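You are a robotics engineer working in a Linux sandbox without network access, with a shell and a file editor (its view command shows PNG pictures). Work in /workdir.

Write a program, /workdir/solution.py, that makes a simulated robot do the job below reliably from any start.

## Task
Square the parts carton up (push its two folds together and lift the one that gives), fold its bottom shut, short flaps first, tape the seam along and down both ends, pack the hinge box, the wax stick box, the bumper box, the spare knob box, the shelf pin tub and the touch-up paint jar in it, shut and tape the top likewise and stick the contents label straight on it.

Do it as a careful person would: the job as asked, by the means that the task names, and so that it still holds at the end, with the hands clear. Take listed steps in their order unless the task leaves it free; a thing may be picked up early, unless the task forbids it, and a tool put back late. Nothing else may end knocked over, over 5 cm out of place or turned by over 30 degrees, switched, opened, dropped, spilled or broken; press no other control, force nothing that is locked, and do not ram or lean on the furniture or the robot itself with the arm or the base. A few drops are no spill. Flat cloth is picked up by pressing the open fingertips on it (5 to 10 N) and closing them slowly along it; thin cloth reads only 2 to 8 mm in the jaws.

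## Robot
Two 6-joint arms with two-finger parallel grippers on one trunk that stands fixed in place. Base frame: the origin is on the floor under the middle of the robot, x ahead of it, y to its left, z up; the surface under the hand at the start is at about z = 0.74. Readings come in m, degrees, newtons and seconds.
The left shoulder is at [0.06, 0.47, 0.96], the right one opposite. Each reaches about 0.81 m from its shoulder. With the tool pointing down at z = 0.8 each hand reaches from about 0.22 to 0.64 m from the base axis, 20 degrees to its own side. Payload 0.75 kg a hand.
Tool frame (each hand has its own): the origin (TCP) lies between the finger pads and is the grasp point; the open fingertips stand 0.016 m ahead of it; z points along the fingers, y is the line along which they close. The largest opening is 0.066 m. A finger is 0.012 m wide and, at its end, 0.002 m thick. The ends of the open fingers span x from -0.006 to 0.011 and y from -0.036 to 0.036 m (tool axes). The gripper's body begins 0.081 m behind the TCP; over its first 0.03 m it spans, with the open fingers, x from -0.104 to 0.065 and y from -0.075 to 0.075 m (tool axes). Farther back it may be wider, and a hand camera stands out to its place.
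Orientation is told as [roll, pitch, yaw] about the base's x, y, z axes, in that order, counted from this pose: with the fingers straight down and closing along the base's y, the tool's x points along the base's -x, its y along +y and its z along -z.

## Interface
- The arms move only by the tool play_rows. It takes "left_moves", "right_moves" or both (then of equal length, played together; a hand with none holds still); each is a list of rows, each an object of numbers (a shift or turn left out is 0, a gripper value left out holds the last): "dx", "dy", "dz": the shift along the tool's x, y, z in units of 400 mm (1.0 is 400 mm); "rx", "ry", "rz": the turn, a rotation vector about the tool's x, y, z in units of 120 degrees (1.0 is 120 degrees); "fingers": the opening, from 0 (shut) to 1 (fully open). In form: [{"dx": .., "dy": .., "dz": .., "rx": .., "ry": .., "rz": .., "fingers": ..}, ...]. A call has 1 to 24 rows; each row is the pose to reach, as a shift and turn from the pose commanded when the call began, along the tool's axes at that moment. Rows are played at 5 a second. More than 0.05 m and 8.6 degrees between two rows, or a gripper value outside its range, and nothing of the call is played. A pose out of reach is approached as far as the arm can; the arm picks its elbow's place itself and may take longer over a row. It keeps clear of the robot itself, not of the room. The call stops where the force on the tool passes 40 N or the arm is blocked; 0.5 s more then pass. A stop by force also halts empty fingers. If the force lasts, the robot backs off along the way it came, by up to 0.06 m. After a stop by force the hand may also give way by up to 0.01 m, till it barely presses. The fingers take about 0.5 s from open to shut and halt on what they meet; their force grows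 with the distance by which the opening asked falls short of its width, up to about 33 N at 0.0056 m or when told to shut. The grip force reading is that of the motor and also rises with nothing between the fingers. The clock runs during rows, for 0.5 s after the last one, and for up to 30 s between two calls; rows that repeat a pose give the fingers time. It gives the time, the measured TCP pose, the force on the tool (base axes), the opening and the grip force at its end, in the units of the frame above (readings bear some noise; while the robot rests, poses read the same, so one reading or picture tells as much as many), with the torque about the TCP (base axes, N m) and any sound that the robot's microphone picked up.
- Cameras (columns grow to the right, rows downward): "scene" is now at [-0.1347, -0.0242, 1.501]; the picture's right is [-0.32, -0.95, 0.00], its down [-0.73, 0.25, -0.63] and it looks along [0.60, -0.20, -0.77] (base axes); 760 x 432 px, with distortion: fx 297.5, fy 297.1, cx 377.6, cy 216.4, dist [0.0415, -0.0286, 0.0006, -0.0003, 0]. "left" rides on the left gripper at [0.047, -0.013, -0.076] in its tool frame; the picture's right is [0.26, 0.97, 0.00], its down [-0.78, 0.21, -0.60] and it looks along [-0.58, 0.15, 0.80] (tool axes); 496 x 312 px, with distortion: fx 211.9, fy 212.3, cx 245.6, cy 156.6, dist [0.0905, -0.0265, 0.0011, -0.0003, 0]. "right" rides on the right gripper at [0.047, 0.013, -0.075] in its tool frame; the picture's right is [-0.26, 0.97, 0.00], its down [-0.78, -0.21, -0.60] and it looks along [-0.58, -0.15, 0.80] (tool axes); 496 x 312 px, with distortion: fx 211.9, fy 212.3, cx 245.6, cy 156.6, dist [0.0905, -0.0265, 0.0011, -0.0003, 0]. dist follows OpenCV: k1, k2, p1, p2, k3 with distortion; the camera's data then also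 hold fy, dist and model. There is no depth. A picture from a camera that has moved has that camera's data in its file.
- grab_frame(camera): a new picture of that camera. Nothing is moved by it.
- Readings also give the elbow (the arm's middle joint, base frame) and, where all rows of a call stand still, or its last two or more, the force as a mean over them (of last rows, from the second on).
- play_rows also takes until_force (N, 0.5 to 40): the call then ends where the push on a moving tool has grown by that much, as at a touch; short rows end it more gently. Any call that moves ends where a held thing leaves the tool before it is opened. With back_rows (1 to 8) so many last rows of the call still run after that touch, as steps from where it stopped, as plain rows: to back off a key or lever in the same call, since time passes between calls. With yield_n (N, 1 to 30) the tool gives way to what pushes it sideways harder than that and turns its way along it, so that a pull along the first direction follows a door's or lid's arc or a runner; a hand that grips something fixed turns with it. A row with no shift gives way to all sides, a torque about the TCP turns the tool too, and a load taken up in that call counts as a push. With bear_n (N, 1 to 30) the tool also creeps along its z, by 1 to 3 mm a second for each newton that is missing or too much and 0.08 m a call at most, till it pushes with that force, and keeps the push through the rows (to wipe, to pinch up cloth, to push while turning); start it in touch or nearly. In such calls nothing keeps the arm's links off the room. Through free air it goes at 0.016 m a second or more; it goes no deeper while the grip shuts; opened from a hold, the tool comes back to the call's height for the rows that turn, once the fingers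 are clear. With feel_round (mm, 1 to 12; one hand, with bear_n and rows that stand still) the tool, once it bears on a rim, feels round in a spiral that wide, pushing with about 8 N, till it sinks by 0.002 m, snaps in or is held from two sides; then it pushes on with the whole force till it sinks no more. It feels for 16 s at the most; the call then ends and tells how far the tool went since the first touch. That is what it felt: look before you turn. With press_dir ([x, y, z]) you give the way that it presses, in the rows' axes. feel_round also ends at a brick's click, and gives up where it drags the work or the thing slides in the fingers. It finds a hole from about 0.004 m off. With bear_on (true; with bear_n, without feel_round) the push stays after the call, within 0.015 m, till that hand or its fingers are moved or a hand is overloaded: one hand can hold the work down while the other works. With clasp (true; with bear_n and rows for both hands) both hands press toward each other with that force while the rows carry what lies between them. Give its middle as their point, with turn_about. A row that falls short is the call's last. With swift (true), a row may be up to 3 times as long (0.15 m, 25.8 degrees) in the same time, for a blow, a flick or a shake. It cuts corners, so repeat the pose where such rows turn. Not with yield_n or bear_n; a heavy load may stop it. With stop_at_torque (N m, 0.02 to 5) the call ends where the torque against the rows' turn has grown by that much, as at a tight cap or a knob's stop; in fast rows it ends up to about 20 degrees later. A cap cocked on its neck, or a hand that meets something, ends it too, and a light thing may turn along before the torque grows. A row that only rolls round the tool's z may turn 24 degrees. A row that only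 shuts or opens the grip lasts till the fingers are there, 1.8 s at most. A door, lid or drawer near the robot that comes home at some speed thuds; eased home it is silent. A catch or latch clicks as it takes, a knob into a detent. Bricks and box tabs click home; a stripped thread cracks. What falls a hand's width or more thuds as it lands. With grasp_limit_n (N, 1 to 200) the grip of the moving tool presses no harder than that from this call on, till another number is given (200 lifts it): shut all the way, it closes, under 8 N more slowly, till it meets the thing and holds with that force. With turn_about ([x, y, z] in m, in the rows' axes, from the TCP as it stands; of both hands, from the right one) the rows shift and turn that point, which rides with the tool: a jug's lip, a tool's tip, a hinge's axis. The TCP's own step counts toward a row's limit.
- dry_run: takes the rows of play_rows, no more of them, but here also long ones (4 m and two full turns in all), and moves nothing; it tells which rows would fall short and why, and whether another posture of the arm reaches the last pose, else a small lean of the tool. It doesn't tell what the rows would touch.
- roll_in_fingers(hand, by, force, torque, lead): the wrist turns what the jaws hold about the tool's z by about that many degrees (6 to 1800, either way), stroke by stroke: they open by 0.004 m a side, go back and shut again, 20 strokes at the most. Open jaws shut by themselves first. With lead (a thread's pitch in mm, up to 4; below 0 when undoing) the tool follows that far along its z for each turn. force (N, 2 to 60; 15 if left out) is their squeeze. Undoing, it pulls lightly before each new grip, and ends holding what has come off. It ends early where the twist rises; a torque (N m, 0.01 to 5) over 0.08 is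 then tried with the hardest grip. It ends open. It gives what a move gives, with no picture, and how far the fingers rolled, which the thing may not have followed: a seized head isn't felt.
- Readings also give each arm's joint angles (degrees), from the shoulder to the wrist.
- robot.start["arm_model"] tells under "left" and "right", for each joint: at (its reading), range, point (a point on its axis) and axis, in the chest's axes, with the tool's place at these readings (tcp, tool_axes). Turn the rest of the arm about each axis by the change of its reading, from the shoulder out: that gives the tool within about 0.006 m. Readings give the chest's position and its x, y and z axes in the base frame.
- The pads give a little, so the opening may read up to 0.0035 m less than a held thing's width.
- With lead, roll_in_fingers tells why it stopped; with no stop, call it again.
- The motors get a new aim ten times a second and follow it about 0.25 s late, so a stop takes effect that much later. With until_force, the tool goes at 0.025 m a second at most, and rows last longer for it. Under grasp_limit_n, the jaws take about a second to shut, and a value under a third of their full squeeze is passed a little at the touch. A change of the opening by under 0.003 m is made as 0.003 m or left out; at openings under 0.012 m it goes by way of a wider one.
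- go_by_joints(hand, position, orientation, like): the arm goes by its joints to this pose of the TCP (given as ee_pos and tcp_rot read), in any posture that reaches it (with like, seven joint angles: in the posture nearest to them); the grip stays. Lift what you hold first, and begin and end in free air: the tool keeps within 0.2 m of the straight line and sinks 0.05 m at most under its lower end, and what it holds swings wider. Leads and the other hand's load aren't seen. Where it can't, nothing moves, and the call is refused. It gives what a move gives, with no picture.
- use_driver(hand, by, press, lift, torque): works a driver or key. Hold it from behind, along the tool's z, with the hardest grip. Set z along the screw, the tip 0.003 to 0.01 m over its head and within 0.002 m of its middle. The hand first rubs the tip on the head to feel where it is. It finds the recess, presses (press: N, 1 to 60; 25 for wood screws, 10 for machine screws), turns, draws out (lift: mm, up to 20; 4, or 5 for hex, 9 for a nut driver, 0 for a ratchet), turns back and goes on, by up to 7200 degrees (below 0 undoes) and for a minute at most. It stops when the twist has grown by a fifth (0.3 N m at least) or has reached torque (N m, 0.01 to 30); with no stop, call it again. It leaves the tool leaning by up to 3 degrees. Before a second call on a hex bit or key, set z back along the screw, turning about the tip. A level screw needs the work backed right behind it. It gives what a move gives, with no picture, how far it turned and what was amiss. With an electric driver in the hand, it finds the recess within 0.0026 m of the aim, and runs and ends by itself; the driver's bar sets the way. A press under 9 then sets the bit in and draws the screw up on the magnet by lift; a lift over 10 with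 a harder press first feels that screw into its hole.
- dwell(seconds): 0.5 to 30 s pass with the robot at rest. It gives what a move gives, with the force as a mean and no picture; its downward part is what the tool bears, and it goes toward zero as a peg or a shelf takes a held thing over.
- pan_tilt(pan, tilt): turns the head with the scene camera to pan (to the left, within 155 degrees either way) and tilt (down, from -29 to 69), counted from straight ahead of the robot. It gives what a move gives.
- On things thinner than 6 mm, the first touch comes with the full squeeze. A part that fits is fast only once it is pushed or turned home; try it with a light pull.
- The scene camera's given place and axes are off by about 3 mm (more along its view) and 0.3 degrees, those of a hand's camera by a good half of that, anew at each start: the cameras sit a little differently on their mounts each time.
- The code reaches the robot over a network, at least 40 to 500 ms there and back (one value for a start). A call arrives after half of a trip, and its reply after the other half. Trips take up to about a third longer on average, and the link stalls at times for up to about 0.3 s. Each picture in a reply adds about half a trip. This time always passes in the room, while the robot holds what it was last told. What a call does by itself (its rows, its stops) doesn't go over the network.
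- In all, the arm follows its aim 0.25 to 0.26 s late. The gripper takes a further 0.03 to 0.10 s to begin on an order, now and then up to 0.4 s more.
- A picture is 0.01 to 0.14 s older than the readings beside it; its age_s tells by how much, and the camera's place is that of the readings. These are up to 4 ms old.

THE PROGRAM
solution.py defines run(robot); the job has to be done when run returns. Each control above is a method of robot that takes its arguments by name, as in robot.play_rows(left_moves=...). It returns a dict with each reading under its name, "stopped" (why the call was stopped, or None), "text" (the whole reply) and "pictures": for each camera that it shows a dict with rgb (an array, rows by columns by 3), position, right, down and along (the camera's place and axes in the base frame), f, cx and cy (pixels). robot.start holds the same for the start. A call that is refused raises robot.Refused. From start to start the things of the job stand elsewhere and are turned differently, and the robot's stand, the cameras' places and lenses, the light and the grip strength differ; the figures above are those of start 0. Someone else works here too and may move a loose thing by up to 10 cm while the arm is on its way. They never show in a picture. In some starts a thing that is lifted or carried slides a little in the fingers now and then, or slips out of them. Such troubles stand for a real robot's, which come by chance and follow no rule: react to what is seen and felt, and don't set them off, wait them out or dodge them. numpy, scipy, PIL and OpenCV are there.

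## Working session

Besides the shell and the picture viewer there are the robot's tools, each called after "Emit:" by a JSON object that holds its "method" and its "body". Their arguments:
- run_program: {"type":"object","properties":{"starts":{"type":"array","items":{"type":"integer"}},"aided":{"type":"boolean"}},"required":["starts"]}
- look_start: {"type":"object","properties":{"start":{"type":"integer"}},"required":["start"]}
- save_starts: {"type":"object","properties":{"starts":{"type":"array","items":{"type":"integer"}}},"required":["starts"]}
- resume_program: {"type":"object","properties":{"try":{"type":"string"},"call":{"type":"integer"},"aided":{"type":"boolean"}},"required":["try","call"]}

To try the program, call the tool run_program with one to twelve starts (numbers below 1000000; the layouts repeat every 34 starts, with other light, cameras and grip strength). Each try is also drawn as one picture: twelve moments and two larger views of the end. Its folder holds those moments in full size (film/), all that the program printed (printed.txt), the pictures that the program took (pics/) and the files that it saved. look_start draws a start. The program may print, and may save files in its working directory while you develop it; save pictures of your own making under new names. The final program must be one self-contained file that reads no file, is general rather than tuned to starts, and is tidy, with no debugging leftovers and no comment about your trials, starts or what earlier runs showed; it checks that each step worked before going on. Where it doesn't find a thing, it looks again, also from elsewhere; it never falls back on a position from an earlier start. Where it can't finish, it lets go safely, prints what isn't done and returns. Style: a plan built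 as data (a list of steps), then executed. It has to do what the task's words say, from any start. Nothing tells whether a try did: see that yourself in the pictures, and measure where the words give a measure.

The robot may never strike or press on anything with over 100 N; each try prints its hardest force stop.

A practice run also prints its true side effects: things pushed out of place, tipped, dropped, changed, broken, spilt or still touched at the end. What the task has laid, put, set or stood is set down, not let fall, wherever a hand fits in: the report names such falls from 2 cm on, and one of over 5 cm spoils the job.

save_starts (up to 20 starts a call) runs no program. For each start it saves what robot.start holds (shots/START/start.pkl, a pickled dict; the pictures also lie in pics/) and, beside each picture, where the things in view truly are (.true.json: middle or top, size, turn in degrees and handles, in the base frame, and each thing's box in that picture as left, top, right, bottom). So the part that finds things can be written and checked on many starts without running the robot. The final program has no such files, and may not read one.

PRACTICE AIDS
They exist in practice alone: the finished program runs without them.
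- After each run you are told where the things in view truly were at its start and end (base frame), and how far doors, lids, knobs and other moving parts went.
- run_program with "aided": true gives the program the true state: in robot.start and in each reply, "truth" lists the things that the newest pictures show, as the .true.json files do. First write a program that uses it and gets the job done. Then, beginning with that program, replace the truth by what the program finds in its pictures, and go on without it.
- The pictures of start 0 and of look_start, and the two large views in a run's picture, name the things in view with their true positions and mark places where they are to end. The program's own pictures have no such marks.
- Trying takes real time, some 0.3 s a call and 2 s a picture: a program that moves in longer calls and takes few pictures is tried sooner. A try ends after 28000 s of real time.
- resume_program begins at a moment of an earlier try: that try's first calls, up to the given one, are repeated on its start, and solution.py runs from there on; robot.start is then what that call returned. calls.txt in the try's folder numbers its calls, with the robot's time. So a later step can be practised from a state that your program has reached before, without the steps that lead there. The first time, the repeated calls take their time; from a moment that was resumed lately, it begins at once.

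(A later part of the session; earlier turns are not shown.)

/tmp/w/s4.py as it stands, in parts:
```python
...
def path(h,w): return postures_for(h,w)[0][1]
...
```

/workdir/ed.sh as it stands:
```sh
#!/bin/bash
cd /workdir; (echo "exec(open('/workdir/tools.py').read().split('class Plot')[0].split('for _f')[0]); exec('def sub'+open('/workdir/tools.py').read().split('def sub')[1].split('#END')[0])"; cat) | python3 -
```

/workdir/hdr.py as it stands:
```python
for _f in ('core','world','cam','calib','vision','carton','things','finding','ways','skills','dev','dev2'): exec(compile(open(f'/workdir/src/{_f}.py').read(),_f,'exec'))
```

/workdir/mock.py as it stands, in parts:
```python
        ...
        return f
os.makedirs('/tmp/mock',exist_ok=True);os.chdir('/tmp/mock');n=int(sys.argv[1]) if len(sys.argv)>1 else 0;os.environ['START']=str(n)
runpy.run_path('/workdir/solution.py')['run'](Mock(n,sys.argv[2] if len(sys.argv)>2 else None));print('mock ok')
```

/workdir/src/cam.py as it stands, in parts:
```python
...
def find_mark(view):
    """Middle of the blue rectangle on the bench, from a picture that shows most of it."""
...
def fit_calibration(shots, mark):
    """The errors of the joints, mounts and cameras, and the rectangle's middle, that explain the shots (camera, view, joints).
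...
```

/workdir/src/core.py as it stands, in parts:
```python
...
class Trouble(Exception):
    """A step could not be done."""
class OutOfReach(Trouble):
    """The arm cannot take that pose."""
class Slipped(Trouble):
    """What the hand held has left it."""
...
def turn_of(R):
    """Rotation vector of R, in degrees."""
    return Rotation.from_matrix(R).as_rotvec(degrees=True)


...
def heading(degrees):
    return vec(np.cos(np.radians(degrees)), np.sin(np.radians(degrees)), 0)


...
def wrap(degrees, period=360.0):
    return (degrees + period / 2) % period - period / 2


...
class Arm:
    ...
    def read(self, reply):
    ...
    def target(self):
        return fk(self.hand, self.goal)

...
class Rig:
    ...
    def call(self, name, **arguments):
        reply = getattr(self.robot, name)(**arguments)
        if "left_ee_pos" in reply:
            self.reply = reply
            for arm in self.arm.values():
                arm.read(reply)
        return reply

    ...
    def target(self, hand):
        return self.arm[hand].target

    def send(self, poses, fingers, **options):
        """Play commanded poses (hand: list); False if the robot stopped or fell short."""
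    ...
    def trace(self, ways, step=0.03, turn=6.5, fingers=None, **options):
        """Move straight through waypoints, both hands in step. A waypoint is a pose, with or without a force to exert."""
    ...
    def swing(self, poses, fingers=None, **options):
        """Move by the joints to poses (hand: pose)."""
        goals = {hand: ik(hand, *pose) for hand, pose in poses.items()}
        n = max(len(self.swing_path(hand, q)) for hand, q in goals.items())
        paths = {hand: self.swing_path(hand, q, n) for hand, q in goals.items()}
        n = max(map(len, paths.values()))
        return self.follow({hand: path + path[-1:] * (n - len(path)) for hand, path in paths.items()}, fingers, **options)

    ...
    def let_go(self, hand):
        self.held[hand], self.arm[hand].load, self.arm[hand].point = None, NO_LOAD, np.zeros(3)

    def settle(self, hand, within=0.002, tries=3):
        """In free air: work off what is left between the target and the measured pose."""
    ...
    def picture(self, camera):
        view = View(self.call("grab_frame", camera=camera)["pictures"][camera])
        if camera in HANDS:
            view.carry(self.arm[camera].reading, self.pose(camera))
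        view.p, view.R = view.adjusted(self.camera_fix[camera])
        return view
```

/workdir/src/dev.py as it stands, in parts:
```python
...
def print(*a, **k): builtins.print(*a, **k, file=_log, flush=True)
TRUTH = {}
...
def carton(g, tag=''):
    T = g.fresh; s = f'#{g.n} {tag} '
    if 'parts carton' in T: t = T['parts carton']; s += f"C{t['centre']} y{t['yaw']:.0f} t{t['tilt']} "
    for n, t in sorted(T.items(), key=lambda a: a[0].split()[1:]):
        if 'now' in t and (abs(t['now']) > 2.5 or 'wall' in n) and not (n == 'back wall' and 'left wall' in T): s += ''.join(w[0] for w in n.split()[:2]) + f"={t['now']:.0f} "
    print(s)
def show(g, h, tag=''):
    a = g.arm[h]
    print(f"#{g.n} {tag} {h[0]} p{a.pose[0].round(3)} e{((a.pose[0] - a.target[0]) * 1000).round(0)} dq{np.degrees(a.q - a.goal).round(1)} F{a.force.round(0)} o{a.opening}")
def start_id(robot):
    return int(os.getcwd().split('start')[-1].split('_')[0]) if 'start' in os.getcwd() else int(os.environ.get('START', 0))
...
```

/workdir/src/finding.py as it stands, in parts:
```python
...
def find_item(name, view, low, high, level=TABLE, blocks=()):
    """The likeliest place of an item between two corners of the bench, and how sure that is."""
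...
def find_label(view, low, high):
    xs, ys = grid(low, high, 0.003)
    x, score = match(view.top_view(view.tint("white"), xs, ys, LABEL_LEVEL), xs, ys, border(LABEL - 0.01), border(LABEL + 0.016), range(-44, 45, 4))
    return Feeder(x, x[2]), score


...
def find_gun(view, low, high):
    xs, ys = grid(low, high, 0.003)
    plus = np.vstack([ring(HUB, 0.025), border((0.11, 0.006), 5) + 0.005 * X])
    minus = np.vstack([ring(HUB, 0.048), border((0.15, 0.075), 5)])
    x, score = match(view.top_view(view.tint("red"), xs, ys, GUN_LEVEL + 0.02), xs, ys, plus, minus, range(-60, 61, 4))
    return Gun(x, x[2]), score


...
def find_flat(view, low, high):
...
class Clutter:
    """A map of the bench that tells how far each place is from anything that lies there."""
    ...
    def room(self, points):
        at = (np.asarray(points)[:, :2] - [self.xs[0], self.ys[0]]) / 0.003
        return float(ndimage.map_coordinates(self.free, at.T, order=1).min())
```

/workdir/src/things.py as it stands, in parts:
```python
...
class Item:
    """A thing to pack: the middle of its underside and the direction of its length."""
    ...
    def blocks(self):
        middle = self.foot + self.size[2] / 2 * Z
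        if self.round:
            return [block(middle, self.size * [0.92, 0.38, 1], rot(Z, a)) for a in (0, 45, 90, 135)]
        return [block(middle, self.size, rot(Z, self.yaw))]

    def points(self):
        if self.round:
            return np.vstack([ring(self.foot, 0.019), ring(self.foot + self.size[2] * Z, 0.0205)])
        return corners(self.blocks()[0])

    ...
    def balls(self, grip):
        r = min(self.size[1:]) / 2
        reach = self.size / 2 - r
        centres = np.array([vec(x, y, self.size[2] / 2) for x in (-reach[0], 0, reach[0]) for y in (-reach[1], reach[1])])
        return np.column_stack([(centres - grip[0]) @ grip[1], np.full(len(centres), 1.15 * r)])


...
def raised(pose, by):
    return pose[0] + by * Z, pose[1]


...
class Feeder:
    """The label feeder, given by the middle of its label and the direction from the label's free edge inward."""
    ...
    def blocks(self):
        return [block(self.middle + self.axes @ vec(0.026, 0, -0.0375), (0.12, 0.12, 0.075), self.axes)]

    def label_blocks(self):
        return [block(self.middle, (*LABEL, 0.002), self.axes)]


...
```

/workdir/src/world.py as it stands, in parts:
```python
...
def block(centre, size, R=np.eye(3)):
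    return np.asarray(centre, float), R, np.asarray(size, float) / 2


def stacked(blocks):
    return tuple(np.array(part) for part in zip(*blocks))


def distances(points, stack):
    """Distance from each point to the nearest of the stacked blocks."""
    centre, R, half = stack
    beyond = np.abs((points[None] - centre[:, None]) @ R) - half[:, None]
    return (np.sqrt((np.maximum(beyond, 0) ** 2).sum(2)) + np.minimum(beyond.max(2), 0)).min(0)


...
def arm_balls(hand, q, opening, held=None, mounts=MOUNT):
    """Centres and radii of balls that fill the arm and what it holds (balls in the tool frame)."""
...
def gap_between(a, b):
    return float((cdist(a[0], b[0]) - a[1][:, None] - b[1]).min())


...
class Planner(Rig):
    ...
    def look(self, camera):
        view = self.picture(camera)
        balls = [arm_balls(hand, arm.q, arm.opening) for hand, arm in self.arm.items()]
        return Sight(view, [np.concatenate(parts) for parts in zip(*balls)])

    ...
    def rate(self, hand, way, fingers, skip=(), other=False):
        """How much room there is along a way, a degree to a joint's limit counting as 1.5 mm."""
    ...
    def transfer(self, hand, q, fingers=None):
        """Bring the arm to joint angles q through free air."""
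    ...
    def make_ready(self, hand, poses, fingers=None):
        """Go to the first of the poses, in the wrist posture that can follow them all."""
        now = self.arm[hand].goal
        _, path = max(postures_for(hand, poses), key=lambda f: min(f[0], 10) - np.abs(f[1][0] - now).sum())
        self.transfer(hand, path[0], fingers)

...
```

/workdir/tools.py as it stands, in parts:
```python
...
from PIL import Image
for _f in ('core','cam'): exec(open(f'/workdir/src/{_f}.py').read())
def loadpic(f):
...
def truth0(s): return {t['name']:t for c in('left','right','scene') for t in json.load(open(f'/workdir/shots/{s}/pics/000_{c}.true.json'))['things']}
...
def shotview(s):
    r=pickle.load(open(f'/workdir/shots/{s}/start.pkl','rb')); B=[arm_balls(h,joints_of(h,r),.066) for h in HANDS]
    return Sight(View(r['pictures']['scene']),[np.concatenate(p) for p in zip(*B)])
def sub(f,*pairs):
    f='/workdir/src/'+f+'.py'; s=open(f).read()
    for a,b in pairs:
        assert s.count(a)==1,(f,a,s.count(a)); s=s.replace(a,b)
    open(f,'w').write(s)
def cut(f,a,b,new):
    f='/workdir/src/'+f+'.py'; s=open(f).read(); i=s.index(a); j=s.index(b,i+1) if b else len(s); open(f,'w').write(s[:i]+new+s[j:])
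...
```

View /tmp/a.png

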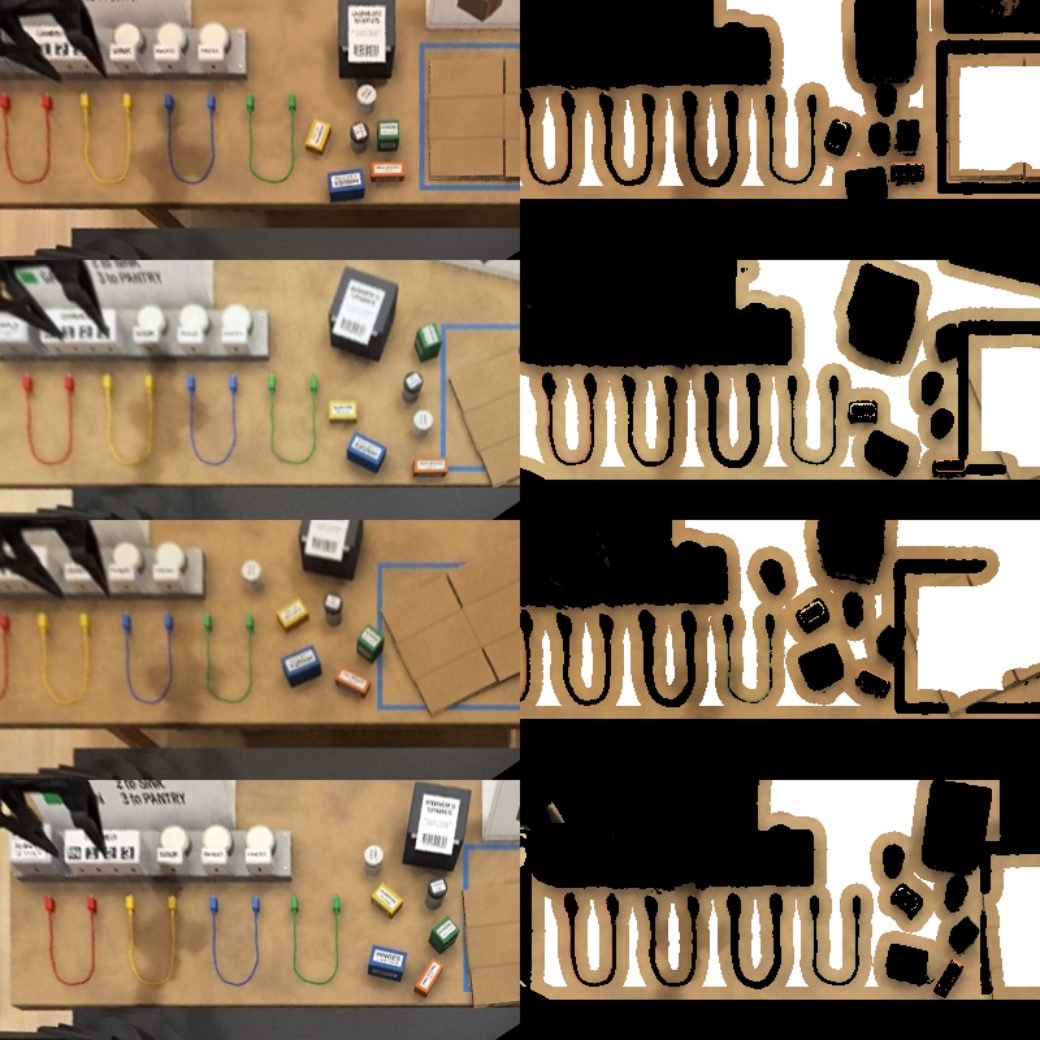

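```bash
cd /workdir; cp src/skills.py src/old_skills.py; cat > src/calib.py <<'E'


REST = {"left": (vec(0.30, 0.46, 1.05), DOWN), "right": (vec(0.26, -0.66, 1.10), DOWN)}
CALIBRATION_POSES = {
    "left": [((0.51, 0.0, 0.95), (-40, 50, 80)), ((0.28, -0.09, 0.95), (-50, 60, 90)), ((0.32, 0.09, 0.95), (-180, 70, -90)),
             ((0.29, -0.12, 0.95), (-10, 20, 110)), ((0.36, -0.05, 0.98), (-130, 20, -110)),
             ((0.33, -0.03, 0.97), (-80, 40, -110)), ((0.28, -0.11, 0.96), (-100, 70, -110))],
    "right": [((0.27, -0.59, 0.96), (130, 70, 40)), ((0.49, -0.56, 0.96), (90, 40, 30)), ((0.28, -0.26, 0.96), (170, 80, 110)),
              ((0.29, -0.57, 1.03), (60, 40, 110)), ((0.29, -0.44, 1.0), (-50, 40, -100)),
              ((0.51, -0.16, 0.96), (-20, 90, 60)), ((0.46, -0.28, 0.97), (110, 40, -120))]}
E
cat > src/skills.py <<'E'


# ---------------------------------------------------------------- getting one's bearings

class Surveyor(Planner):
    def __init__(self, robot):
        super().__init__(robot)
        self.head, self.items, self.packed = None, {}, []

    def scene(self, pan=-10, tilt=52):
        if self.head != (pan, tilt):
            self.call("pan_tilt", pan=pan, tilt=tilt)
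            self.call("dwell", seconds=0.5)
            self.head = pan, tilt
        return self.look("scene")

    def rest(self, *hands):
        """Take the arms out of the head camera's view."""
        for hand in hands or HANDS:
            if np.linalg.norm(self.target(hand)[0] - REST[hand][0]) > 0.03:
                self.transfer(hand, ik(hand, *REST[hand]))

    def calibrate(self):
        """Find the errors of the joints, mounts and cameras from views of the taped rectangle."""
        self.swing(REST, {L: 1, R: 1})
        shots = [("scene", self.scene(*head), None) for head in ((-50, 58), (15, 50), (-20, 52))]
        mark = find_mark(shots[-1][1])
        for hand in HANDS:
            for p, angles in CALIBRATION_POSES[hand]:
                self.swing({hand: (vec(*p), aim(*angles))})
                self.call("dwell", seconds=0.5)
                shots.append((hand, self.picture(hand), self.arm[hand].q))
            self.swing({hand: REST[hand]})
        fit, support = fit_calibration(shots, mark)
        print(support, fit["mark"])  # DEV
        if min(support[L], support[R]) < 3:
            raise Trouble("the hand cameras see too little of the marked work place")
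        self.use_calibration(fit)

    def use_calibration(self, fit):
        self.fit = fit  # DEV
        MOUNT.update(fit["mount"])
        self.camera_fix, self.mark = fit["camera"], vec(*fit["mark"], TABLE)
        for hand, arm in self.arm.items():
            arm.goal, arm.offset = arm.goal + fit["offset"][hand], fit["offset"][hand]
        self.things["back of the bench"] = [block(self.mark + vec(0.28, 0, 0.13), (0.2, 0.46, 0.26)),
                                            block(self.mark + vec(0.32, 1.0, 0.14), (0.2, 0.7, 0.28))]

    def survey(self):
        """Find all the things of the job, and the bare places on the bench."""
        self.rest()
        views = [self.scene(35), self.scene(10)]
        self.clutter = Clutter(views, self.mark[0] - 0.19)
        self.note_items(views[1], ITEMS)
        self.see_feeder()
        self.see_gun()
        self.see_flat()
        missing = [name for name in ITEMS if name not in self.items]
        if missing:
            raise Trouble(f"cannot find the {missing[0]}")

    def search(self, what, find, fit, pans):
        """Find a thing with the head camera, if need be from other directions and with the arms out of the way."""
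        for pan in pans:
            view = self.scene(pan)
            thing, score = find(view)
            thing, share = fit(thing, [view])
            check(self, what, thing, score, share)  # DEV
            if score > 0.3 and share > 0.6:
                return thing
            self.rest()
        raise Trouble(f"cannot find the {what}")

    def see_feeder(self):
        self.feeder = self.search("label", lambda view: find_label(view, (0.35, self.mark[1] + 0.17), (0.8, self.mark[1] + 0.65)),
                                  fit_label, (0, 10, -10))
        self.things.update(feeder=self.feeder.blocks(), label=self.feeder.label_blocks())

    def see_gun(self):
        self.gun = self.search("tape gun", lambda view: find_gun(view, (0.18, -1.05), (0.85, self.mark[1] - 0.1)), fit_gun, (-35, -45, -25))
        self.things["gun"] = self.gun.blocks()

    def see_flat(self):
        self.flat = self.search("flat carton", lambda view: find_flat(view, (0.12, -0.85), (0.8, 0.2)), fit_flat, (-20, -30, -10))
        self.things["carton"] = self.flat.blocks()
        return self.flat

    def note_item(self, item):
        self.items[item.name], self.things[item.name] = item, item.blocks()

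    def note_items(self, view, names):
        """Note where the picture shows the items, unless that is where they are known to be."""
        for name in names:
            item, sure = find_item(name, view, (0.2, -0.4), (0.72, 0.8))
            check(self, name, item, sure)  # DEV
            if sure > 0.25 and (name not in self.items or np.linalg.norm(item.foot - self.items[name].foot) > 0.012):
                self.note_item(item)


# ---------------------------------------------------------------- moving the items

class Handler(Surveyor):
    @staticmethod
    def pick_way(item, grip):
        p, axes = placed(grip, item.foot, rot(Z, item.yaw))
        return [(p - back * axes[:, 2], axes) for back in (0.08, 0.035, 0)] + [(p + 0.06 * Z, axes)]

    def rate_grip(self, hand, item, grip, spare=0.02):
        return self.rate(hand, self.pick_way(item, grip), item.fingers(spare), (item.name, "bench"))

    def ranked_grips(self, hand, item, grips):
        """(rating, the item as seen from the end that is gripped, grip), best first."""
        options = [(min(self.rate_grip(hand, view, grip), 0.014) - 0.004 * (1 + grip[1][2, 2]) - 0.00001 * abs(wrap(view.yaw)), view, grip)
                   for view in item.symmetries() for grip in grips]
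        return sorted(options, key=lambda option: -option[0])

    def pick(self, hand, name, choose):
        """Pick an item up; choose(item) gives the item as it is to be gripped, and the grip."""
        for _ in range(4):
            item, grip = choose(self.items[name])
            self.make_ready(hand, self.pick_way(item, grip), 1)
            self.settle(hand)
            seen, sure = find_item(name, self.look(hand), item.foot - 0.13, item.foot + 0.13)
            check(self, name, seen, sure)  # DEV
            if sure < 0.25:
                raise Trouble(f"the {name} is not where it was")
            self.note_item(seen)
            seen.yaw = item.yaw + (0 if item.round else wrap(seen.yaw - item.yaw, 90 if name == KNOB else 180))
            if np.linalg.norm(seen.foot - item.foot) < 0.012 and abs(seen.yaw - item.yaw) < 12:
                break
        else:
            raise Trouble(f"the {name} does not keep its place")
        _, near, at, up = self.pick_way(seen, grip)
        self.go(hand, *near, fingers=seen.fingers(0.02))
        self.settle(hand)
        self.go(hand, *at, step=0.012)
        self.settle(hand, 0.003, 1)
        show(self, hand, 'pick')  # DEV
        width = self.grip(hand, 0)
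        print('  width', width)  # DEV
        if not -0.006 < width - seen.size[1] < 0.006:
            self.grip(hand, 1)
            self.go(hand, *up)
            raise Trouble(f"the fingers missed the {name}")
        del self.things[name]
        self.held[hand], self.arm[hand].load = seen.balls(grip), (0.6, np.zeros(3))
        self.go(hand, *up, step=0.02)
        self.check_holding(hand, width)
        return grip

    def check_holding(self, hand, width):
        if self.arm[hand].opening < width - 0.008:
            self.let_go(hand)
            raise Slipped(f"something slipped out of the {hand} hand")

    def set_down(self, hand, item, grip):
        hover, near, at, up = self.pick_way(item, grip)
        self.make_ready(hand, [up, at, hover])
        self.go(hand, *raised(at, 0.015))
        self.settle(hand)
        self.check_holding(hand, item.size[1])
        self.go(hand, *raised(at, -0.002), step=0.008)
        self.let_go(hand)
        self.grip(hand, item.fingers(0.012))
        self.trace({hand: [near, hover]})
        self.note_item(item)

    def can_be_packed(self, item):
        return self.ranked_grips(L, item, [packing_grip(item)])[0][0] > 0.006

    def free_spot(self, hand, item, grip, places, yaws):
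        """The item at the first of the places where it can be set down and picked up again, and hinders no other."""
        others = [other for other in self.items.values() if other.name != item.name and self.parked(other)]
        for place in places:
            for yaw in yaws:
                spot = Item(item.name, place, yaw, item.size)
                fingers = place + np.outer((1, -1), heading(yaw + 90)) * (item.size[1] / 2 + 0.009)
                if (self.clutter.room(np.vstack([spot.points(), fingers])) < 0.003
                        or any(np.linalg.norm(other.foot - place) < 0.085 for other in self.items.values() if other.name != item.name)
                        or self.rate_grip(hand, spot, grip) < 0.01):
                    continue
                known, self.things[item.name] = self.things.get(item.name), spot.blocks()
                good = all(map(self.can_be_packed, [spot] + [other for other in others if np.linalg.norm(other.foot - place) < 0.16]))
                self.things[item.name] = known or []
                if good:
                    return spot
        return None

    @staticmethod
    def parked(item):
        return item.foot[1] > 0.30

    def park(self, name):
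        """Set an item aside, out of the way of the work on the carton."""
        item = self.items[name]
        hand = L
        spots = [vec(x, y, TABLE) for x in np.arange(0.28, 0.54, 0.015) for y in np.arange(0.315, 0.72, 0.005)]
        spots = sorted((p for p in spots if self.clutter.room([p]) > 0.03), key=lambda p: 0.03 * p[1] + 0.01 * p[0] - self.clutter.room([p]))
        chosen = {}

        def choose(item):
            for rating, view, grip in self.ranked_grips(hand, item, carrying_grips(item))[:6]:
                chosen["spot"] = rating > 0.002 and self.free_spot(hand, view, grip, spots, (0, 180))
                if chosen["spot"]:
                    print('  grip', round(rating, 4), round(view.yaw), np.degrees(np.arccos(-grip[1][2, 2])).round(), chosen['spot'].foot, chosen['spot'].yaw)  # DEV
                    return view, grip
            raise OutOfReach(f"the {hand} hand finds no grip on the {name}")

        grip = self.pick(hand, name, choose)
        self.set_down(hand, chosen["spot"], grip)


class Job(Handler):
    pass
E
./ed.sh <<'E'
sub('things',('''    def grip(self, tilt, along=0.0):
        """Tool pose in the item's frame, closing across it and leaning back along it by tilt."""
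        return vec(along, 0, max(0.019, self.size[2] - 0.015)), rot(Y, -tilt) @ DOWN
''','''    def symmetries(self):
        turns = range(0, 360, 20) if self.round else range(0, 360, 90 if self.name == KNOB else 180)
        return [Item(self.name, self.foot, wrap(self.yaw + turn), self.size[[1, 0, 2]] if turn % 180 == 90 else self.size) for turn in turns]

    def fingers(self, spare):
        return min(1.0, (self.size[1] + spare) / FULL_OPENING)

    def grip(self, tilt, along=0.0):
        """Tool pose in the item's frame, closing across it and leaning back along it by tilt."""
        return vec(along, 0, max(0.019 - 0.00012 * abs(tilt), self.size[2] - 0.015)), rot(Y, -tilt) @ DOWN
'''),('''def placed(grip''','''Berth = namedtuple("Berth", "first last across level tilt offset")
BERTHS = {WAX: Berth(-0.066, -0.079, 0.004, 0.007, -12, 0.0225), BUMPERS: Berth(0.072, 0.086, -0.008, 0.007, 36, -0.016),
          HINGES: Berth(0.002, 0.002, -0.042, 0.006, 8, 0), JAR: Berth(-0.022, -0.022, 0.042, 0.005, 4, 0),
          TUB: Berth(0.044, 0.028, 0.042, 0.006, 22, 0), KNOB: Berth(0.002, 0.002, -0.042, 0.046, 8, 0)}


def packing_grip(item):
    return item.grip(BERTHS[item.name].tilt, BERTHS[item.name].offset)


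def carrying_grips(item):
    return [item.grip(tilt) for tilt in (0, 15, -15, 28, -28, 40, 50)]


def placed(grip'''))
sub('core',("from functools import","from collections import namedtuple\nfrom functools import"))
E
cat > /tmp/w/g1.py <<'E'
import os; os.chdir('/tmp/mock'); exec(open('/workdir/hdr.py').read().replace(",'dev','dev2'","")); exec(open('/workdir/tools.py').read().replace("for _f in ('core','cam')","for _f in ()"))
import time
class Rb: pass
for s in range(20):
    r=Rb(); r.start=pickle.load(open(f'/workdir/shots/{s}/start.pkl','rb')); g=Job(r); T=truth0(s); t0=time.time()
    t=T['contents label']; F=Feeder(t['centre'],t['yaw']+90); g.things.update(feeder=F.blocks(),label=F.label_blocks())
    for n in ITEMS: g.note_item(Item(n,vec(*T[n]['centre'][:2],TABLE),T[n]['yaw']))
    o=f'{s:2d}'
    for n in sorted(ITEMS,key=lambda n:np.linalg.norm(g.items[n].foot-MOUNT[L][0])):
        it=g.items[n]; b=[g.ranked_grips(h,it,carrying_grips(it))[0] for h in HANDS]
        o+=f" |{n[:3]} "+' '.join(f"{x[0]*1000:3.0f}/{np.degrees(np.arccos(-x[2][1][2,2])):2.0f}" if x[0]>-.5 else '   -  ' for x in b); del g.things[n]
    print(o,f'{time.time()-t0:.0f}s')
E
python3 /tmp/w/g1.py
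```

```text
 0 |hin  13/ 0  13/ 0 |bum  14/ 0    -   |tou  13/ 0  13/15 |wax  13/15  13/ 0 |spa  13/28  14/ 0 |she  13/28  12/40 2s
 1 |hin  13/ 0  13/28 |bum   1/15  13/40 |wax   4/40  13/ 0 |spa   5/50  14/ 0 |tou  -2/50  12/40 |she    -    14/15 1s
 2 |hin  13/ 0  13/ 0 |bum  13/ 0  13/28 |wax   7/28  13/ 0 |she  13/40  14/ 0 |tou  12/40  14/ 0 |spa    -    14/15 2s
 3 |hin  14/ 0    -   |bum  14/ 0    -   |she  14/ 0    -   |tou  14/ 0  13/15 |wax  14/15  14/ 0 |spa  11/28   1/50 2s
 4 |hin  13/ 0  13/15 |she  14/ 0  13/40 |wax  13/28  13/ 0 |bum  13/28  13/ 0 |tou   1/50  14/ 0 |spa    -    13/28 2s
 5 |hin  13/ 0  13/28 |tou  14/ 0  10/40 |wax  10/28   9/15 |she  14/15 -10/50 |spa  14/15  14/15 |bum    -      -   2s
 6 |hin  13/ 0  12/28 |she  14/15   8/28 |wax  11/15  13/ 0 |tou  14/15  14/ 0 |bum  -9/28    -   |spa    -    13/ 0 2s
 7 |spa  14/ 0    -   |hin  13/ 0  13/28 |bum  13/ 0    -   |wax  13/ 0  13/ 0 |she  14/15   1/50 |tou  14/15  14/15 2s
 8 |hin  13/ 0  13/28 |wax  13/ 0  13/28 |spa  13/28    -   |bum  13/28  14/ 0 |tou   9/50  14/15 |she    -    13/40 2s
 9 |hin  13/ 0    -   |wax  13/ 0  13/15 |bum  13/ 0    -   |she  14/15    -   |tou  14/15  -1/50 |spa  13/15  13/15 2s
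10 |hin  14/ 0   9/40 |bum  14/ 0    -   |wax   7/15  14/ 0 |she  13/28   2/40 |tou  13/28  14/15 |spa   8/50  14/ 0 2s
11 |bum  14/ 0    -   |hin  13/ 0  12/28 |she  14/ 0    -   |wax  14/ 0  14/ 0 |spa  14/15    -   |tou  13/28  13/40 2s
12 |hin  14/ 0    -   |bum  13/ 0  -1/28 |wax  14/ 0  14/ 0 |spa  13/28  14/ 0 |she  14/15  11/50 |tou   4/50  13/28 2s
13 |she  14/ 0  11/28 |tou  14/ 0  14/15 |hin  13/ 0   0/40 |spa  13/15  14/ 0 |bum   8/28    -   |wax    -    13/28 3s
14 |bum  14/ 0    -   |she  14/ 0  14/ 0 |hin  13/ 0  13/28 |tou  13/28   5/50 |spa  13/28  14/ 0 |wax  -0/50  10/28 3s
15 |she  14/ 0    -   |hin  14/ 0    -   |bum  13/ 0  13/ 0 |spa  13/ 0   6/50 |tou  13/15    -   |wax  13/40   5/40 2s
16 |hin  14/ 0  14/15 |she  14/ 0  10/40 |wax    -    14/ 0 |tou  13/28  13/28 |bum  11/40    -   |spa  -7/50  14/ 0 2s
17 |bum  13/ 0  10/28 |spa  14/ 0    -   |hin  13/ 0  13/ 0 |wax   0/28  13/ 0 |tou  12/40  13/40 |she    -    13/28 1s
18 |hin  13/ 0  13/ 0 |wax   7/28  14/ 0 |bum    -    13/15 |she  12/40   5/50 |spa   5/50  14/ 0 |tou    -    14/ 0 2s
19 |hin  14/ 0    -   |spa  14/ 0    -   |she  14/ 0    -   |wax  14/ 0  13/15 |bum  14/15    -   |tou  14/15  13/40 1s
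```

```bash
cd /workdir; ./ed.sh <<'E'
cut('skills','    def free_spot','class Job','''    def free_spot(self, hand, item, grip, places, yaws, margin, suits):
        """The item at the first of the places where it can be set down, and which suits it."""
        stack = stacked(self.blocks((item.name, "bench")))
        for place in places:
            for yaw in yaws:
                spot = Item(item.name, place, yaw, item.size)
                outline = np.vstack([spot.points(), place + np.outer((1, -1), heading(yaw + 90)) * (item.size[1] / 2 + 0.009)])
                if (self.clutter.room(outline) > margin and distances(outline, stack).min() > 0.025
                        and self.rate_grip(hand, spot, grip) > 0.008 and suits(spot)):
                    return spot
        return None

    def move_item(self, hand, name, grips, *where):
        """Bring an item to a free spot; the arguments after its grips are those of free_spot."""
        spots = []

        def choose(item):
            for rating, held, grip in self.ranked_grips(hand, item, grips(item))[:8]:
                spots.append(rating > 0.002 and self.free_spot(hand, held, grip, *where))
                if spots[-1]:
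                    print('  grip', hand, round(rating, 4), round(held.yaw), turn_of(grip[1] @ DOWN).round(), spots[-1].foot, spots[-1].yaw)  # DEV
                    return held, grip
            raise OutOfReach(f"the {hand} hand finds no grip on the {name}")

        grip = self.pick(hand, name, choose)
        self.set_down(hand, spots[-1], grip)

    def aside(self):
        """The items that stand out of the way of the work on the carton."""
        return [item for item in self.items.values() if item.foot[1] > 0.30]

    def leaves_all_in_reach(self, spot):
        known, self.things[spot.name] = self.things[spot.name], spot.blocks()
        near = [item for item in self.aside() if item.name != spot.name and np.linalg.norm(item.foot - spot.foot) < 0.17]
        good = all(map(self.can_be_packed, [spot] + near))
        self.things[spot.name] = known
        return good

    def bring_nearer(self, name):
        """Bring an item that the left hand cannot take well to the middle of the bench."""
        self.rest()
        self.clutter = Clutter([self.scene(35), self.scene(10)], self.mark[0] - 0.19)
        item = self.items[name]
        ways = [(R, square_grips, 0.004), (L, slanting_grips, 0), (R, slanting_grips, 0)]
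        hand, grips, _ = max(ways, key=lambda way: self.ranked_grips(way[0], item, way[1](item))[0][0] + way[2])
        middle = vec(0.36, 0.02, TABLE) if hand == R else vec(0.42, 0.1, TABLE)
        places = sorted((middle + vec(x, y, 0) for x in np.arange(-0.08, 0.14, 0.02) for y in np.arange(-0.1, 0.16, 0.02)),
                        key=lambda p: np.linalg.norm(p - middle))
        self.move_item(hand, name, grips, places, (0, 180, 40, -140, -45, 135, 90, -90), 0.012,
                       lambda spot: self.ranked_grips(L, spot, square_grips(spot))[0][0] > 0.01)
        if hand == R:
            self.rest(R)

    def set_aside(self, name):
        item = self.items[name]
        if self.ranked_grips(L, item, square_grips(item))[0][0] < 0.007:
            self.bring_nearer(name)
        places = [vec(x, y, TABLE) for x in np.arange(0.28, 0.54, 0.015) for y in np.arange(0.315, 0.72, 0.005)]
        places = sorted((p for p in places if self.clutter.room([p]) > 0.03), key=lambda p: 0.03 * p[1] + 0.01 * p[0] - self.clutter.room([p]))
        self.move_item(L, name, square_grips, places, (0, 180), 0.003, self.leaves_all_in_reach)

    def clear_one(self):
        """Set aside the nearest item that is in the way of the work on the carton."""
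        waiting = [item for item in self.items.values() if item not in self.aside()]
        if waiting:
            self.set_aside(min(waiting, key=lambda item: np.linalg.norm(item.foot - MOUNT[L][0])).name)
            self.note_items(self.scene(10), [item.name for item in self.items.values() if item not in self.aside()])


''')
sub('things',('''def carrying_grips(item):
    return [item.grip(tilt) for tilt in (0, 15, -15, 28, -28, 40, 50)]
''','''def square_grips(item):
    return [item.grip(tilt) for tilt in (0, 15, -15, 28, -28, 40, 50)]


def slanting_grips(item):
    """Grips for the edge of an arm's reach: the item rights itself between the fingers."""
    return [(p + abs(side) * 0.0002 * Z, rot(Z, turn) @ rot(X, side) @ axes)
            for p, axes in map(item.grip, (20, 35, 48)) for turn in (-30, -15, 0, 15, 30) for side in (-14, 0, 14)]
'''))
sub('skills',('''        self.go(hand, *near, fingers=seen.fingers(0.02))''','''        slant = seen.size[1] * (1 / grip[1][1, 1] - 1) * 1.6
        self.go(hand, *near, fingers=seen.fingers(0.02 + slant))'''),("< 0.006:\n            self.grip(hand, 1)","< 0.006 + slant:\n            self.grip(hand, 1)"),
("self.check_holding(hand, width)\n        return","self.check_holding(hand, seen.size[1])\n        return"),("< width - 0.008:","< width - 0.01:"),
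("self.grip(hand, item.fingers(0.012))","self.grip(hand, (self.arm[hand].opening + 0.014) / FULL_OPENING)"),
("    def rate_grip(self, hand, item, grip, spare=0.02):\n        return self.rate(hand, self.pick_way(item, grip), item.fingers(spare),","    def rate_grip(self, hand, item, grip):\n        return self.rate(hand, self.pick_way(item, grip), item.fingers(0.02),"),
("- 0.004 * (1 + grip[1][2, 2]) - 0.00001 * abs(wrap(view.yaw)), view, grip)\n                   for view in","- 0.004 * (1 + grip[1][2, 2]) - 0.02 * (1 - grip[1][1, 1])\n                    - 0.00001 * abs(wrap(held.yaw)), held, grip) for held in"),("self.rate_grip(hand, view, grip)","self.rate_grip(hand, held, grip)"))
sub('core',("""self.send({hand: [self.arm[hand].sent] * rows}, {hand: opening}, **options)""","""self.send({hand: [self.arm[hand].sent] * rows}, {hand: min(opening, 1.0)}, **options)"""))
E
cat > src/dev2.py <<'E'
_picture = Rig.picture
def _dev_picture(self, camera):
    v = _picture(self, camera)
    if self.reply['time_s'] >= 0:
        os.makedirs('views', exist_ok=True)
        B = [arm_balls(h, a.q, a.opening) for h, a in self.arm.items()]
        pickle.dump(dict(view=v.__dict__, balls=[np.concatenate(p) for p in zip(*B)], truth=dict(self.fresh), pose={h: a.pose for h, a in self.arm.items()}, camera=camera), open(f'views/{self.n:04d}{camera[0]}.pkl', 'wb'))
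    return v
Rig.picture = _dev_picture
def check(g, name, thing, *scores):
    T = g.fresh; e = ''
    if isinstance(thing, Item) and name in T: t = T[name]; e = f"{((thing.foot - t['centre'])[:2] * 1000).round()} {0 if thing.round else wrap(thing.yaw - t['yaw'], 180):.0f}" + (f" TILT {t['tilt']}" if t['tilt'] > 5 else '')
    elif name == 'label' and 'contents label' in T: t = T['contents label']; e = f"{((thing.middle - t['centre'])[:2] * 1000).round()} {thing.yaw - t['yaw'] - 90:.0f}"
    elif name == 'tape gun' and 'red tape gun' in T: t = T['red tape gun']; e = f"{((thing.handle - t['handles'][0])[:2] * 1000).round()} {thing.yaw - t['yaw']:.0f}"
    elif name == 'flat carton':
        e = f'at {thing.middle[:2].round(3)} {thing.yaw:.1f}'
        if 'left wall' in T: e += f" err {((thing.at(-.12) - T['left wall']['centre'])[:2] * 1000).round()}"
    print(f'#{g.n} see {name} {e}', np.round(scores, 2))
SKIP = ('robot', 'arm', 'reply', 'rng', 'fresh')
def keep(g, tag=''):
    if g.reply['time_s'] < 0: return
    st = dict(job={k: v for k, v in g.__dict__.items() if k not in SKIP}, arms={h: {k: v for k, v in a.__dict__.items() if k in ('sent', 'goal', 'trim', 'load', 'push', 'point', 'offset')} for h, a in g.arm.items()},
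              reply={k: v for k, v in g.reply.items() if k != 'pictures'}, truth=dict(TRUTH))
    dump(st, f"/workdir/cache/k{start_id(None)}_{g.reply['time_s']:.1f}.pkl"); print('KEEP', tag, 'time', g.reply['time_s'], 'n', g.n)
    open('/workdir/cache/index.txt', 'a').write(f"{os.path.basename(os.getcwd())} start {start_id(None)} time {g.reply['time_s']:.1f} n {g.n} {tag}\n")
class _P(pickle.Pickler):
    def reducer_override(s, o):
        if type(o).__name__ in ('Item', 'Feeder', 'Gun', 'Flat', 'Carton', 'Clutter', 'Tube') and not isinstance(o, type): return dict, ({'__class': type(o).__name__, **o.__dict__},)
        return NotImplemented
def dump(o, f): _P(open(f, 'wb')).dump(o)
def revive(o):
    if isinstance(o, dict):
        d = {k: revive(v) for k, v in o.items()}
        if '__class' in d: c = globals()[d.pop('__class')]; x = c.__new__(c); x.__dict__.update(d); return x
        return d
    return [revive(v) for v in o] if isinstance(o, list) else o
def job(robot):
    g = Job(robot); g.n = 0; g.fresh = {t['name'].replace('parts carton ', ''): t for t in robot.start.get('truth', [])}; TRUTH.update(g.fresh)
    t = getattr(robot, 'kept', robot.start['time_s'])
    if t > 0:
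        fs = sorted((round(abs(float(f.split('_')[-1][:-4]) - t) * 2), -os.path.getmtime(f), f) for f in glob.glob(f"/workdir/cache/k{start_id(None)}_*.pkl"))
        assert fs and fs[0][0] <= 1, ('no kept state', t)
        st = revive(pickle.load(open(fs[0][2], 'rb'))); g.__dict__.update(st['job']); TRUTH.update({**st['truth'], **g.fresh}); MOUNT.update(g.fit['mount'])
        for h, a in g.arm.items(): a.__dict__.update(st['arms'][h])
    return g
def hush(g):
    g.call('pan_tilt', pan=150, tilt=-29); g.call('grab_frame', camera='scene'); g.head = None
def step(g, f, *a, tries=3):
    for k in range(tries):
        try: print(f'== {f.__name__} {a} t={g.reply["time_s"]:.0f}'); return f(*a)
        except Trouble as e:
            print('TROUBLE', repr(e))
            if k == tries - 1: raise
            g.rest(); g.note_items(g.scene(10), [n for n in g.items if n not in g.packed])
E
cat hdr.py - > solution.py <<'E'
def run(robot):
    g=job(robot)
    try:
        step(g,g.calibrate); step(g,g.survey); keep(g,'surveyed')
        for k in range(6): step(g,g.clear_one)
        g.rest(); v=g.scene(35); g.note_items(v,ITEMS); keep(g,'parked')
    finally: hush(g)
E
sed -i 's/^Job.note = note//; /^def job(robot)/,/^def true_item/{/^def true_item/!d}' src/dev.py; sed -i '/^def dev_rig/,/^def flat_frame/{/^def flat_frame/!d}; /^def devpick/,/^def watch/{/^def watch/!d}; /^def gun_axes/,/^def box_truth/{/^def box_truth/!d}' src/dev.py; wc -l src/dev.py; python3 /tmp/w/g1.py | head -1; sed -i "s/carrying_grips(it))\[0\] for h in HANDS/slanting_grips(it))[0] for h in HANDS/; s/range(20)/(5,6,16)/" /tmp/w/g1.py;  python3 /tmp/w/g1.py
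```

```text
68 src/dev.py
 5 |hin  13/20  12/35 |tou  14/20  13/35 |wax  12/20  12/20 |she  14/20  -7/48 |spa  14/20  14/20 |bum   6/48    -   12s
 6 |hin  13/20  12/20 |she  14/20  13/37 |wax  12/24  13/20 |tou  14/20  14/20 |bum  12/24    -   |spa -20/50  13/20 11s
16 |hin  14/20  14/20 |she  14/20  12/50 |wax  13/24  13/20 |tou  13/20  14/20 |bum  12/24    -   |spa   9/37  14/20 12sTraceback (most recent call last):
  File "/tmp/w/g1.py", line 10, in <module>
    it=g.items[n]; b=[g.ranked_grips(h,it,carrying_grips(it))[0] for h in HANDS]
                                          ^^^^^^^^^^^^^^
NameError: name 'carrying_grips' is not defined. Did you mean: 'slanting_grips'?
```

```bash
cd /workdir; ./ed.sh <<'E'
sub('world',("""            return min(least, gap_between(true""","""            least = min(least, (true[0][FINGER_BALLS:, 2] - true[1][FINGER_BALLS:]).min() - TABLE)
            return min(least, gap_between(true"""),
('''    """The gripper as balls (x, y, z, radius) in the tool frame; the first four are its fingertips."""''','''    """The gripper as balls (x, y, z, radius) in the tool frame, the fingers' first."""'''),
("@lru_cache(256)","FINGER_BALLS = 16\n\n\n@lru_cache(256)"))
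E
python3 /tmp/w/g1.py
```

```text
 5 |hin  13/20  12/35 |tou  14/20  13/35 |wax  12/20  12/20 |she  14/20  -7/48 |spa  14/20  14/20 |bum   6/48    -   15s
 6 |hin  13/20  12/20 |she  14/20  13/37 |wax  12/24  13/20 |tou  14/20  14/20 |bum  12/24    -   |spa -20/50  13/20 12s
16 |hin  14/20  14/20 |she  14/20  12/50 |wax  13/24  13/20 |tou  13/20  14/20 |bum  12/24    -   |spa   9/37  14/20 11s
```

Emit:
{"method": "run_program", "body": {"starts": [5,6,18], "aided": true}}

```text
start 5: the program crashed; ended at 0 s after 0 calls; force stops 0; side effects: none; picture: runs/074_start5/film.png
truly, at the start (base frame, m): parts carton middle [0.435, -0.283, 0.742], turned -98.0 degrees; hinge box middle [0.349, 0.115, 0.76], turned 85.0 degrees; parts carton inside top [0.391, -0.276, 0.828], turned -98.0 degrees; wax stick box middle [0.358, -0.03, 0.751], turned 105.0 degrees; bumper box middle [0.633, 0.079, 0.75], turned 10.0 degrees; spare knob box middle [0.427, -0.01, 0.76], turned 77.0 degrees; shelf pin tub middle [0.508, 0.094, 0.757], turned 37.0 degrees; touch-up paint jar middle [0.442, 0.076, 0.761], turned 1.0 degrees; contents label middle [0.52, -0.04, 0.815], turned -107.0 degrees; parts carton left bottom flap middle [0.351, -0.235, 0.749], turned to 0.0 degrees (shut 90.0, open 0.0); parts carton front bottom flap middle [0.342, -0.269, 0.742], turned to 0.0 degrees (shut 90.0, open 0.0); parts carton left wall middle [0.44, -0.248, 0.749], turned to 2.0 degrees (shut 90.0, open 0.0); parts carton back bottom flap middle [0.318, -0.438, 0.752], turned to 0.0 degrees (shut 90.0, open 0.0); parts carton back wall middle [0.411, -0.451, 0.752], turned to 178.0 degrees (shut 90.0, open 0.0); parts carton left top flap middle [0.529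, -0.261, 0.749], turned to 0.0 degrees (shut 90.0, open 0.0); green light lead middle [0.396, 0.22, 0.743]
truly, at the end (base frame, m): parts carton middle [0.435, -0.283, 0.742], turned -98.0 degrees; hinge box middle [0.349, 0.115, 0.76], turned 85.0 degrees; parts carton inside top [0.391, -0.276, 0.828], turned -98.0 degrees; wax stick box middle [0.358, -0.03, 0.751], turned 105.0 degrees; bumper box middle [0.633, 0.079, 0.75], turned 10.0 degrees; spare knob box middle [0.427, -0.01, 0.76], turned 77.0 degrees; shelf pin tub middle [0.508, 0.094, 0.757], turned 37.0 degrees; touch-up paint jar middle [0.442, 0.076, 0.761], turned 1.0 degrees; contents label middle [0.52, -0.04, 0.815], turned -107.0 degrees; parts carton left bottom flap middle [0.351, -0.235, 0.749], turned to 0.0 degrees (shut 90.0, open 0.0); parts carton front bottom flap middle [0.342, -0.269, 0.742], turned to 0.0 degrees (shut 90.0, open 0.0); parts carton left wall middle [0.44, -0.248, 0.749], turned to 2.0 degrees (shut 90.0, open 0.0); parts carton back bottom flap middle [0.318, -0.438, 0.752], turned to 0.0 degrees (shut 90.0, open 0.0); parts carton back wall middle [0.411, -0.451, 0.752], turned to 178.0 degrees (shut 90.0, open 0.0); parts carton left top flap middle [0.529, -0.261, 0.749], turned to 0.0 degrees (shut 90.0, open 0.0); green light lead middle [0.396, 0.22, 0.743]
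truly, parts that move: parts carton left bottom flap turns from 90 (shut) to 0 (open) degrees: 0 at the start, 0 to 0 on the way, 0 at the end; parts carton front bottom flap turns from 90 (shut) to 0 (open) degrees: 0 at the start, 0 to 0 on the way, 0 at the end; parts carton left wall turns from 90 (shut) to 0 (open) degrees: 2 at the start, 2 to 2 on the way, 2 at the end; parts carton back bottom flap turns from 90 (shut) to 0 (open) degrees: 0 at the start, 0 to 0 on the way, 0 at the end; parts carton back wall turns from 90 (shut) to 0 (open) degrees: 178 at the start, 178 to 178 on the way, 178 at the end; parts carton left top flap turns from 90 (shut) to 0 (open) degrees: 0 at the start, 0 to 0 on the way, 0 at the end
Traceback (most recent call last):
  File "solution.py", line 3, in run
    g=job(robot)
  File "dev2", line 40, in job
TypeError: '>' not supported between instances of 'function' and 'int'

start 6: the program crashed; ended at 0 s after 0 calls; force stops 0; side effects: none; picture: runs/074_start6/film.png
truly, at the start (base frame, m): hinge box middle [0.341, 0.087, 0.76], turned -66.0 degrees; parts carton inside top [0.488, -0.267, 0.828], turned -110.0 degrees; wax stick box middle [0.333, -0.062, 0.751], turned -92.0 degrees; bumper box middle [0.603, 0.121, 0.75], turned -176.0 degrees; spare knob box middle [0.496, -0.095, 0.76], turned 170.0 degrees; shelf pin tub middle [0.423, 0.07, 0.757], turned 5.0 degrees; touch-up paint jar middle [0.402, -0.037, 0.761], turned 156.0 degrees; contents label middle [0.505, 0.017, 0.815], turned -95.0 degrees; label feeder middle [0.531, 0.015, 0.777], turned -95.0 degrees; parts carton back bottom flap middle [0.383, -0.409, 0.752], turned to 0.0 degrees (shut 90.0, open 0.0); green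 light lead middle [0.396, 0.22, 0.743]; parts carton right bottom flap middle [0.374, -0.444, 0.745], turned to -0.0 degrees (shut 90.0, open 0.0); parts carton front bottom flap middle [0.442, -0.25, 0.742], turned to 0.0 degrees (shut 90.0, open 0.0); green plug middle [0.506, 0.172, 0.747], turned -90.0 degrees; parts carton left bottom flap middle [0.458, -0.219, 0.749], turned to 0.0 degrees (shut 90.0, open 0.0); parts carton back wall middle [0.471, -0.442, 0.752], turned to 178.0 degrees (shut 90.0, open 0.0)
truly, at the end (base frame, m): hinge box middle [0.341, 0.087, 0.76], turned -66.0 degrees; parts carton inside top [0.488, -0.267, 0.828], turned -110.0 degrees; wax stick box middle [0.333, -0.062, 0.751], turned -92.0 degrees; bumper box middle [0.603, 0.121, 0.75], turned -176.0 degrees; spare knob box middle [0.496, -0.095, 0.76], turned 170.0 degrees; shelf pin tub middle [0.423, 0.07, 0.757], turned 5.0 degrees; touch-up paint jar middle [0.402, -0.037, 0.761], turned 156.0 degrees; contents label middle [0.505, 0.017, 0.815], turned -95.0 degrees; label feeder middle [0.531, 0.015, 0.777], turned -95.0 degrees; parts carton back bottom flap middle [0.383, -0.409, 0.752], turned to 0.0 degrees (shut 90.0, open 0.0); green light lead middle [0.396, 0.22, 0.743]; parts carton right bottom flap middle [0.374, -0.444, 0.745], turned to -0.0 degrees (shut 90.0, open 0.0); parts carton front bottom flap middle [0.442, -0.25, 0.742], turned to 0.0 degrees (shut 90.0, open 0.0); green plug middle [0.506, 0.172, 0.747], turned -90.0 degrees; parts carton left bottom flap middle [0.458, -0.219, 0.749], turned to 0.0 degrees (shut 90.0, open 0.0); parts carton back wall middle [0.471, -0.442, 0.752], turned to 178.0 degrees (shut 90.0, open 0.0)
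truly, parts that move: parts carton back bottom flap turns from 90 (shut) to 0 (open) degrees: 0 at the start, 0 to 0 on the way, 0 at the end; parts carton right bottom flap turns from 90 (shut) to 0 (open) degrees: -0 at the start, -0 to -0 on the way, -0 at the end; parts carton front bottom flap turns from 90 (shut) to 0 (open) degrees: 0 at the start, 0 to 0 on the way, 0 at the end; parts carton left bottom flap turns from 90 (shut) to 0 (open) degrees: 0 at the start, 0 to 0 on the way, 0 at the end; parts carton back wall turns from 90 (shut) to 0 (open) degrees: 178 at the start, 178 to 178 on the way, 178 at the end
Traceback (most recent call last):
  File "solution.py", line 3, in run
    g=job(robot)
  File "dev2", line 40, in job
TypeError: '>' not supported between instances of 'function' and 'int'

start 18: the program crashed; ended at 0 s after 0 calls; force stops 0; side effects: none; picture: runs/074_start18/film.png
truly, at the start (base frame, m): hinge box middle [0.312, -0.042, 0.76], turned -103.0 degrees; parts carton inside top [0.322, -0.35, 0.828], turned -85.0 degrees; wax stick box middle [0.285, -0.137, 0.751], turned -31.0 degrees; bumper box middle [0.46, -0.042, 0.75], turned -130.0 degrees; spare knob box middle [0.375, -0.169, 0.76], turned -50.0 degrees; shelf pin tub middle [0.545, -0.011, 0.757], turned -178.0 degrees; touch-up paint jar middle [0.467, -0.151, 0.761], turned -72.0 degrees; contents label middle [0.568, -0.141, 0.815], turned -99.0 degrees; parts carton back bottom flap middle [0.29, -0.524, 0.752], turned to 0.0 degrees (shut 90.0, open 0.0); parts carton front bottom flap middle [0.273, -0.355, 0.742], turned to 0.0 degrees (shut 90.0, open 0.0); parts carton left bottom flap middle [0.274, -0.32, 0.749],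 turned to 0.0 degrees (shut 90.0, open 0.0); parts carton back wall middle [0.383, -0.515, 0.752], turned to 178.0 degrees (shut 90.0, open 0.0); blue plug middle [0.456, 0.353, 0.747], turned -90.0 degrees; parts carton left wall middle [0.364, -0.311, 0.749], turned to 2.0 degrees (shut 90.0, open 0.0); wiring chart middle [0.716, 0.515, 0.873], turned -90.0 degrees; blue light lead middle [0.346, 0.305, 0.743]
truly, at the end (base frame, m): hinge box middle [0.312, -0.042, 0.76], turned -103.0 degrees; parts carton inside top [0.322, -0.35, 0.828], turned -85.0 degrees; wax stick box middle [0.285, -0.137, 0.751], turned -31.0 degrees; bumper box middle [0.46, -0.042, 0.75], turned -130.0 degrees; spare knob box middle [0.375, -0.169, 0.76], turned -50.0 degrees; shelf pin tub middle [0.545, -0.011, 0.757], turned -178.0 degrees; touch-up paint jar middle [0.467, -0.151, 0.761], turned -72.0 degrees; contents label middle [0.568, -0.141, 0.815], turned -99.0 degrees; parts carton back bottom flap middle [0.29, -0.524, 0.752], turned to 0.0 degrees (shut 90.0, open 0.0); parts carton front bottom flap middle [0.273, -0.355, 0.742], turned to 0.0 degrees (shut 90.0, open 0.0); parts carton left bottom flap middle [0.274, -0.32, 0.749], turned to 0.0 degrees (shut 90.0, open 0.0); parts carton back wall middle [0.383, -0.515, 0.752], turned to 178.0 degrees (shut 90.0, open 0.0); blue plug middle [0.456, 0.353, 0.747], turned -90.0 degrees; parts carton left wall middle [0.364, -0.311, 0.749], turned to 2.0 degrees (shut 90.0, open 0.0); wiring chart middle [0.716, 0.515, 0.873], turned -90.0 degrees; blue light lead middle [0.346, 0.305, 0.743]
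truly, parts that move: parts carton back bottom flap turns from 90 (shut) to 0 (open) degrees: 0 at the start, 0 to 0 on the way, 0 at the end; parts carton front bottom flap turns from 90 (shut) to 0 (open) degrees: 0 at the start, 0 to 0 on the way, 0 at the end; parts carton left bottom flap turns from 90 (shut) to 0 (open) degrees: 0 at the start, 0 to 0 on the way, 0 at the end; parts carton back wall turns from 90 (shut) to 0 (open) degrees: 178 at the start, 178 to 178 on the way, 178 at the end; parts carton left wall turns from 90 (shut) to 0 (open) degrees: 2 at the start, 2 to 2 on the way, 2 at the end
Traceback (most recent call last):
  File "solution.py", line 3, in run
    g=job(robot)
  File "dev2", line 40, in job
TypeError: '>' not supported between instances of 'function' and 'int'
```

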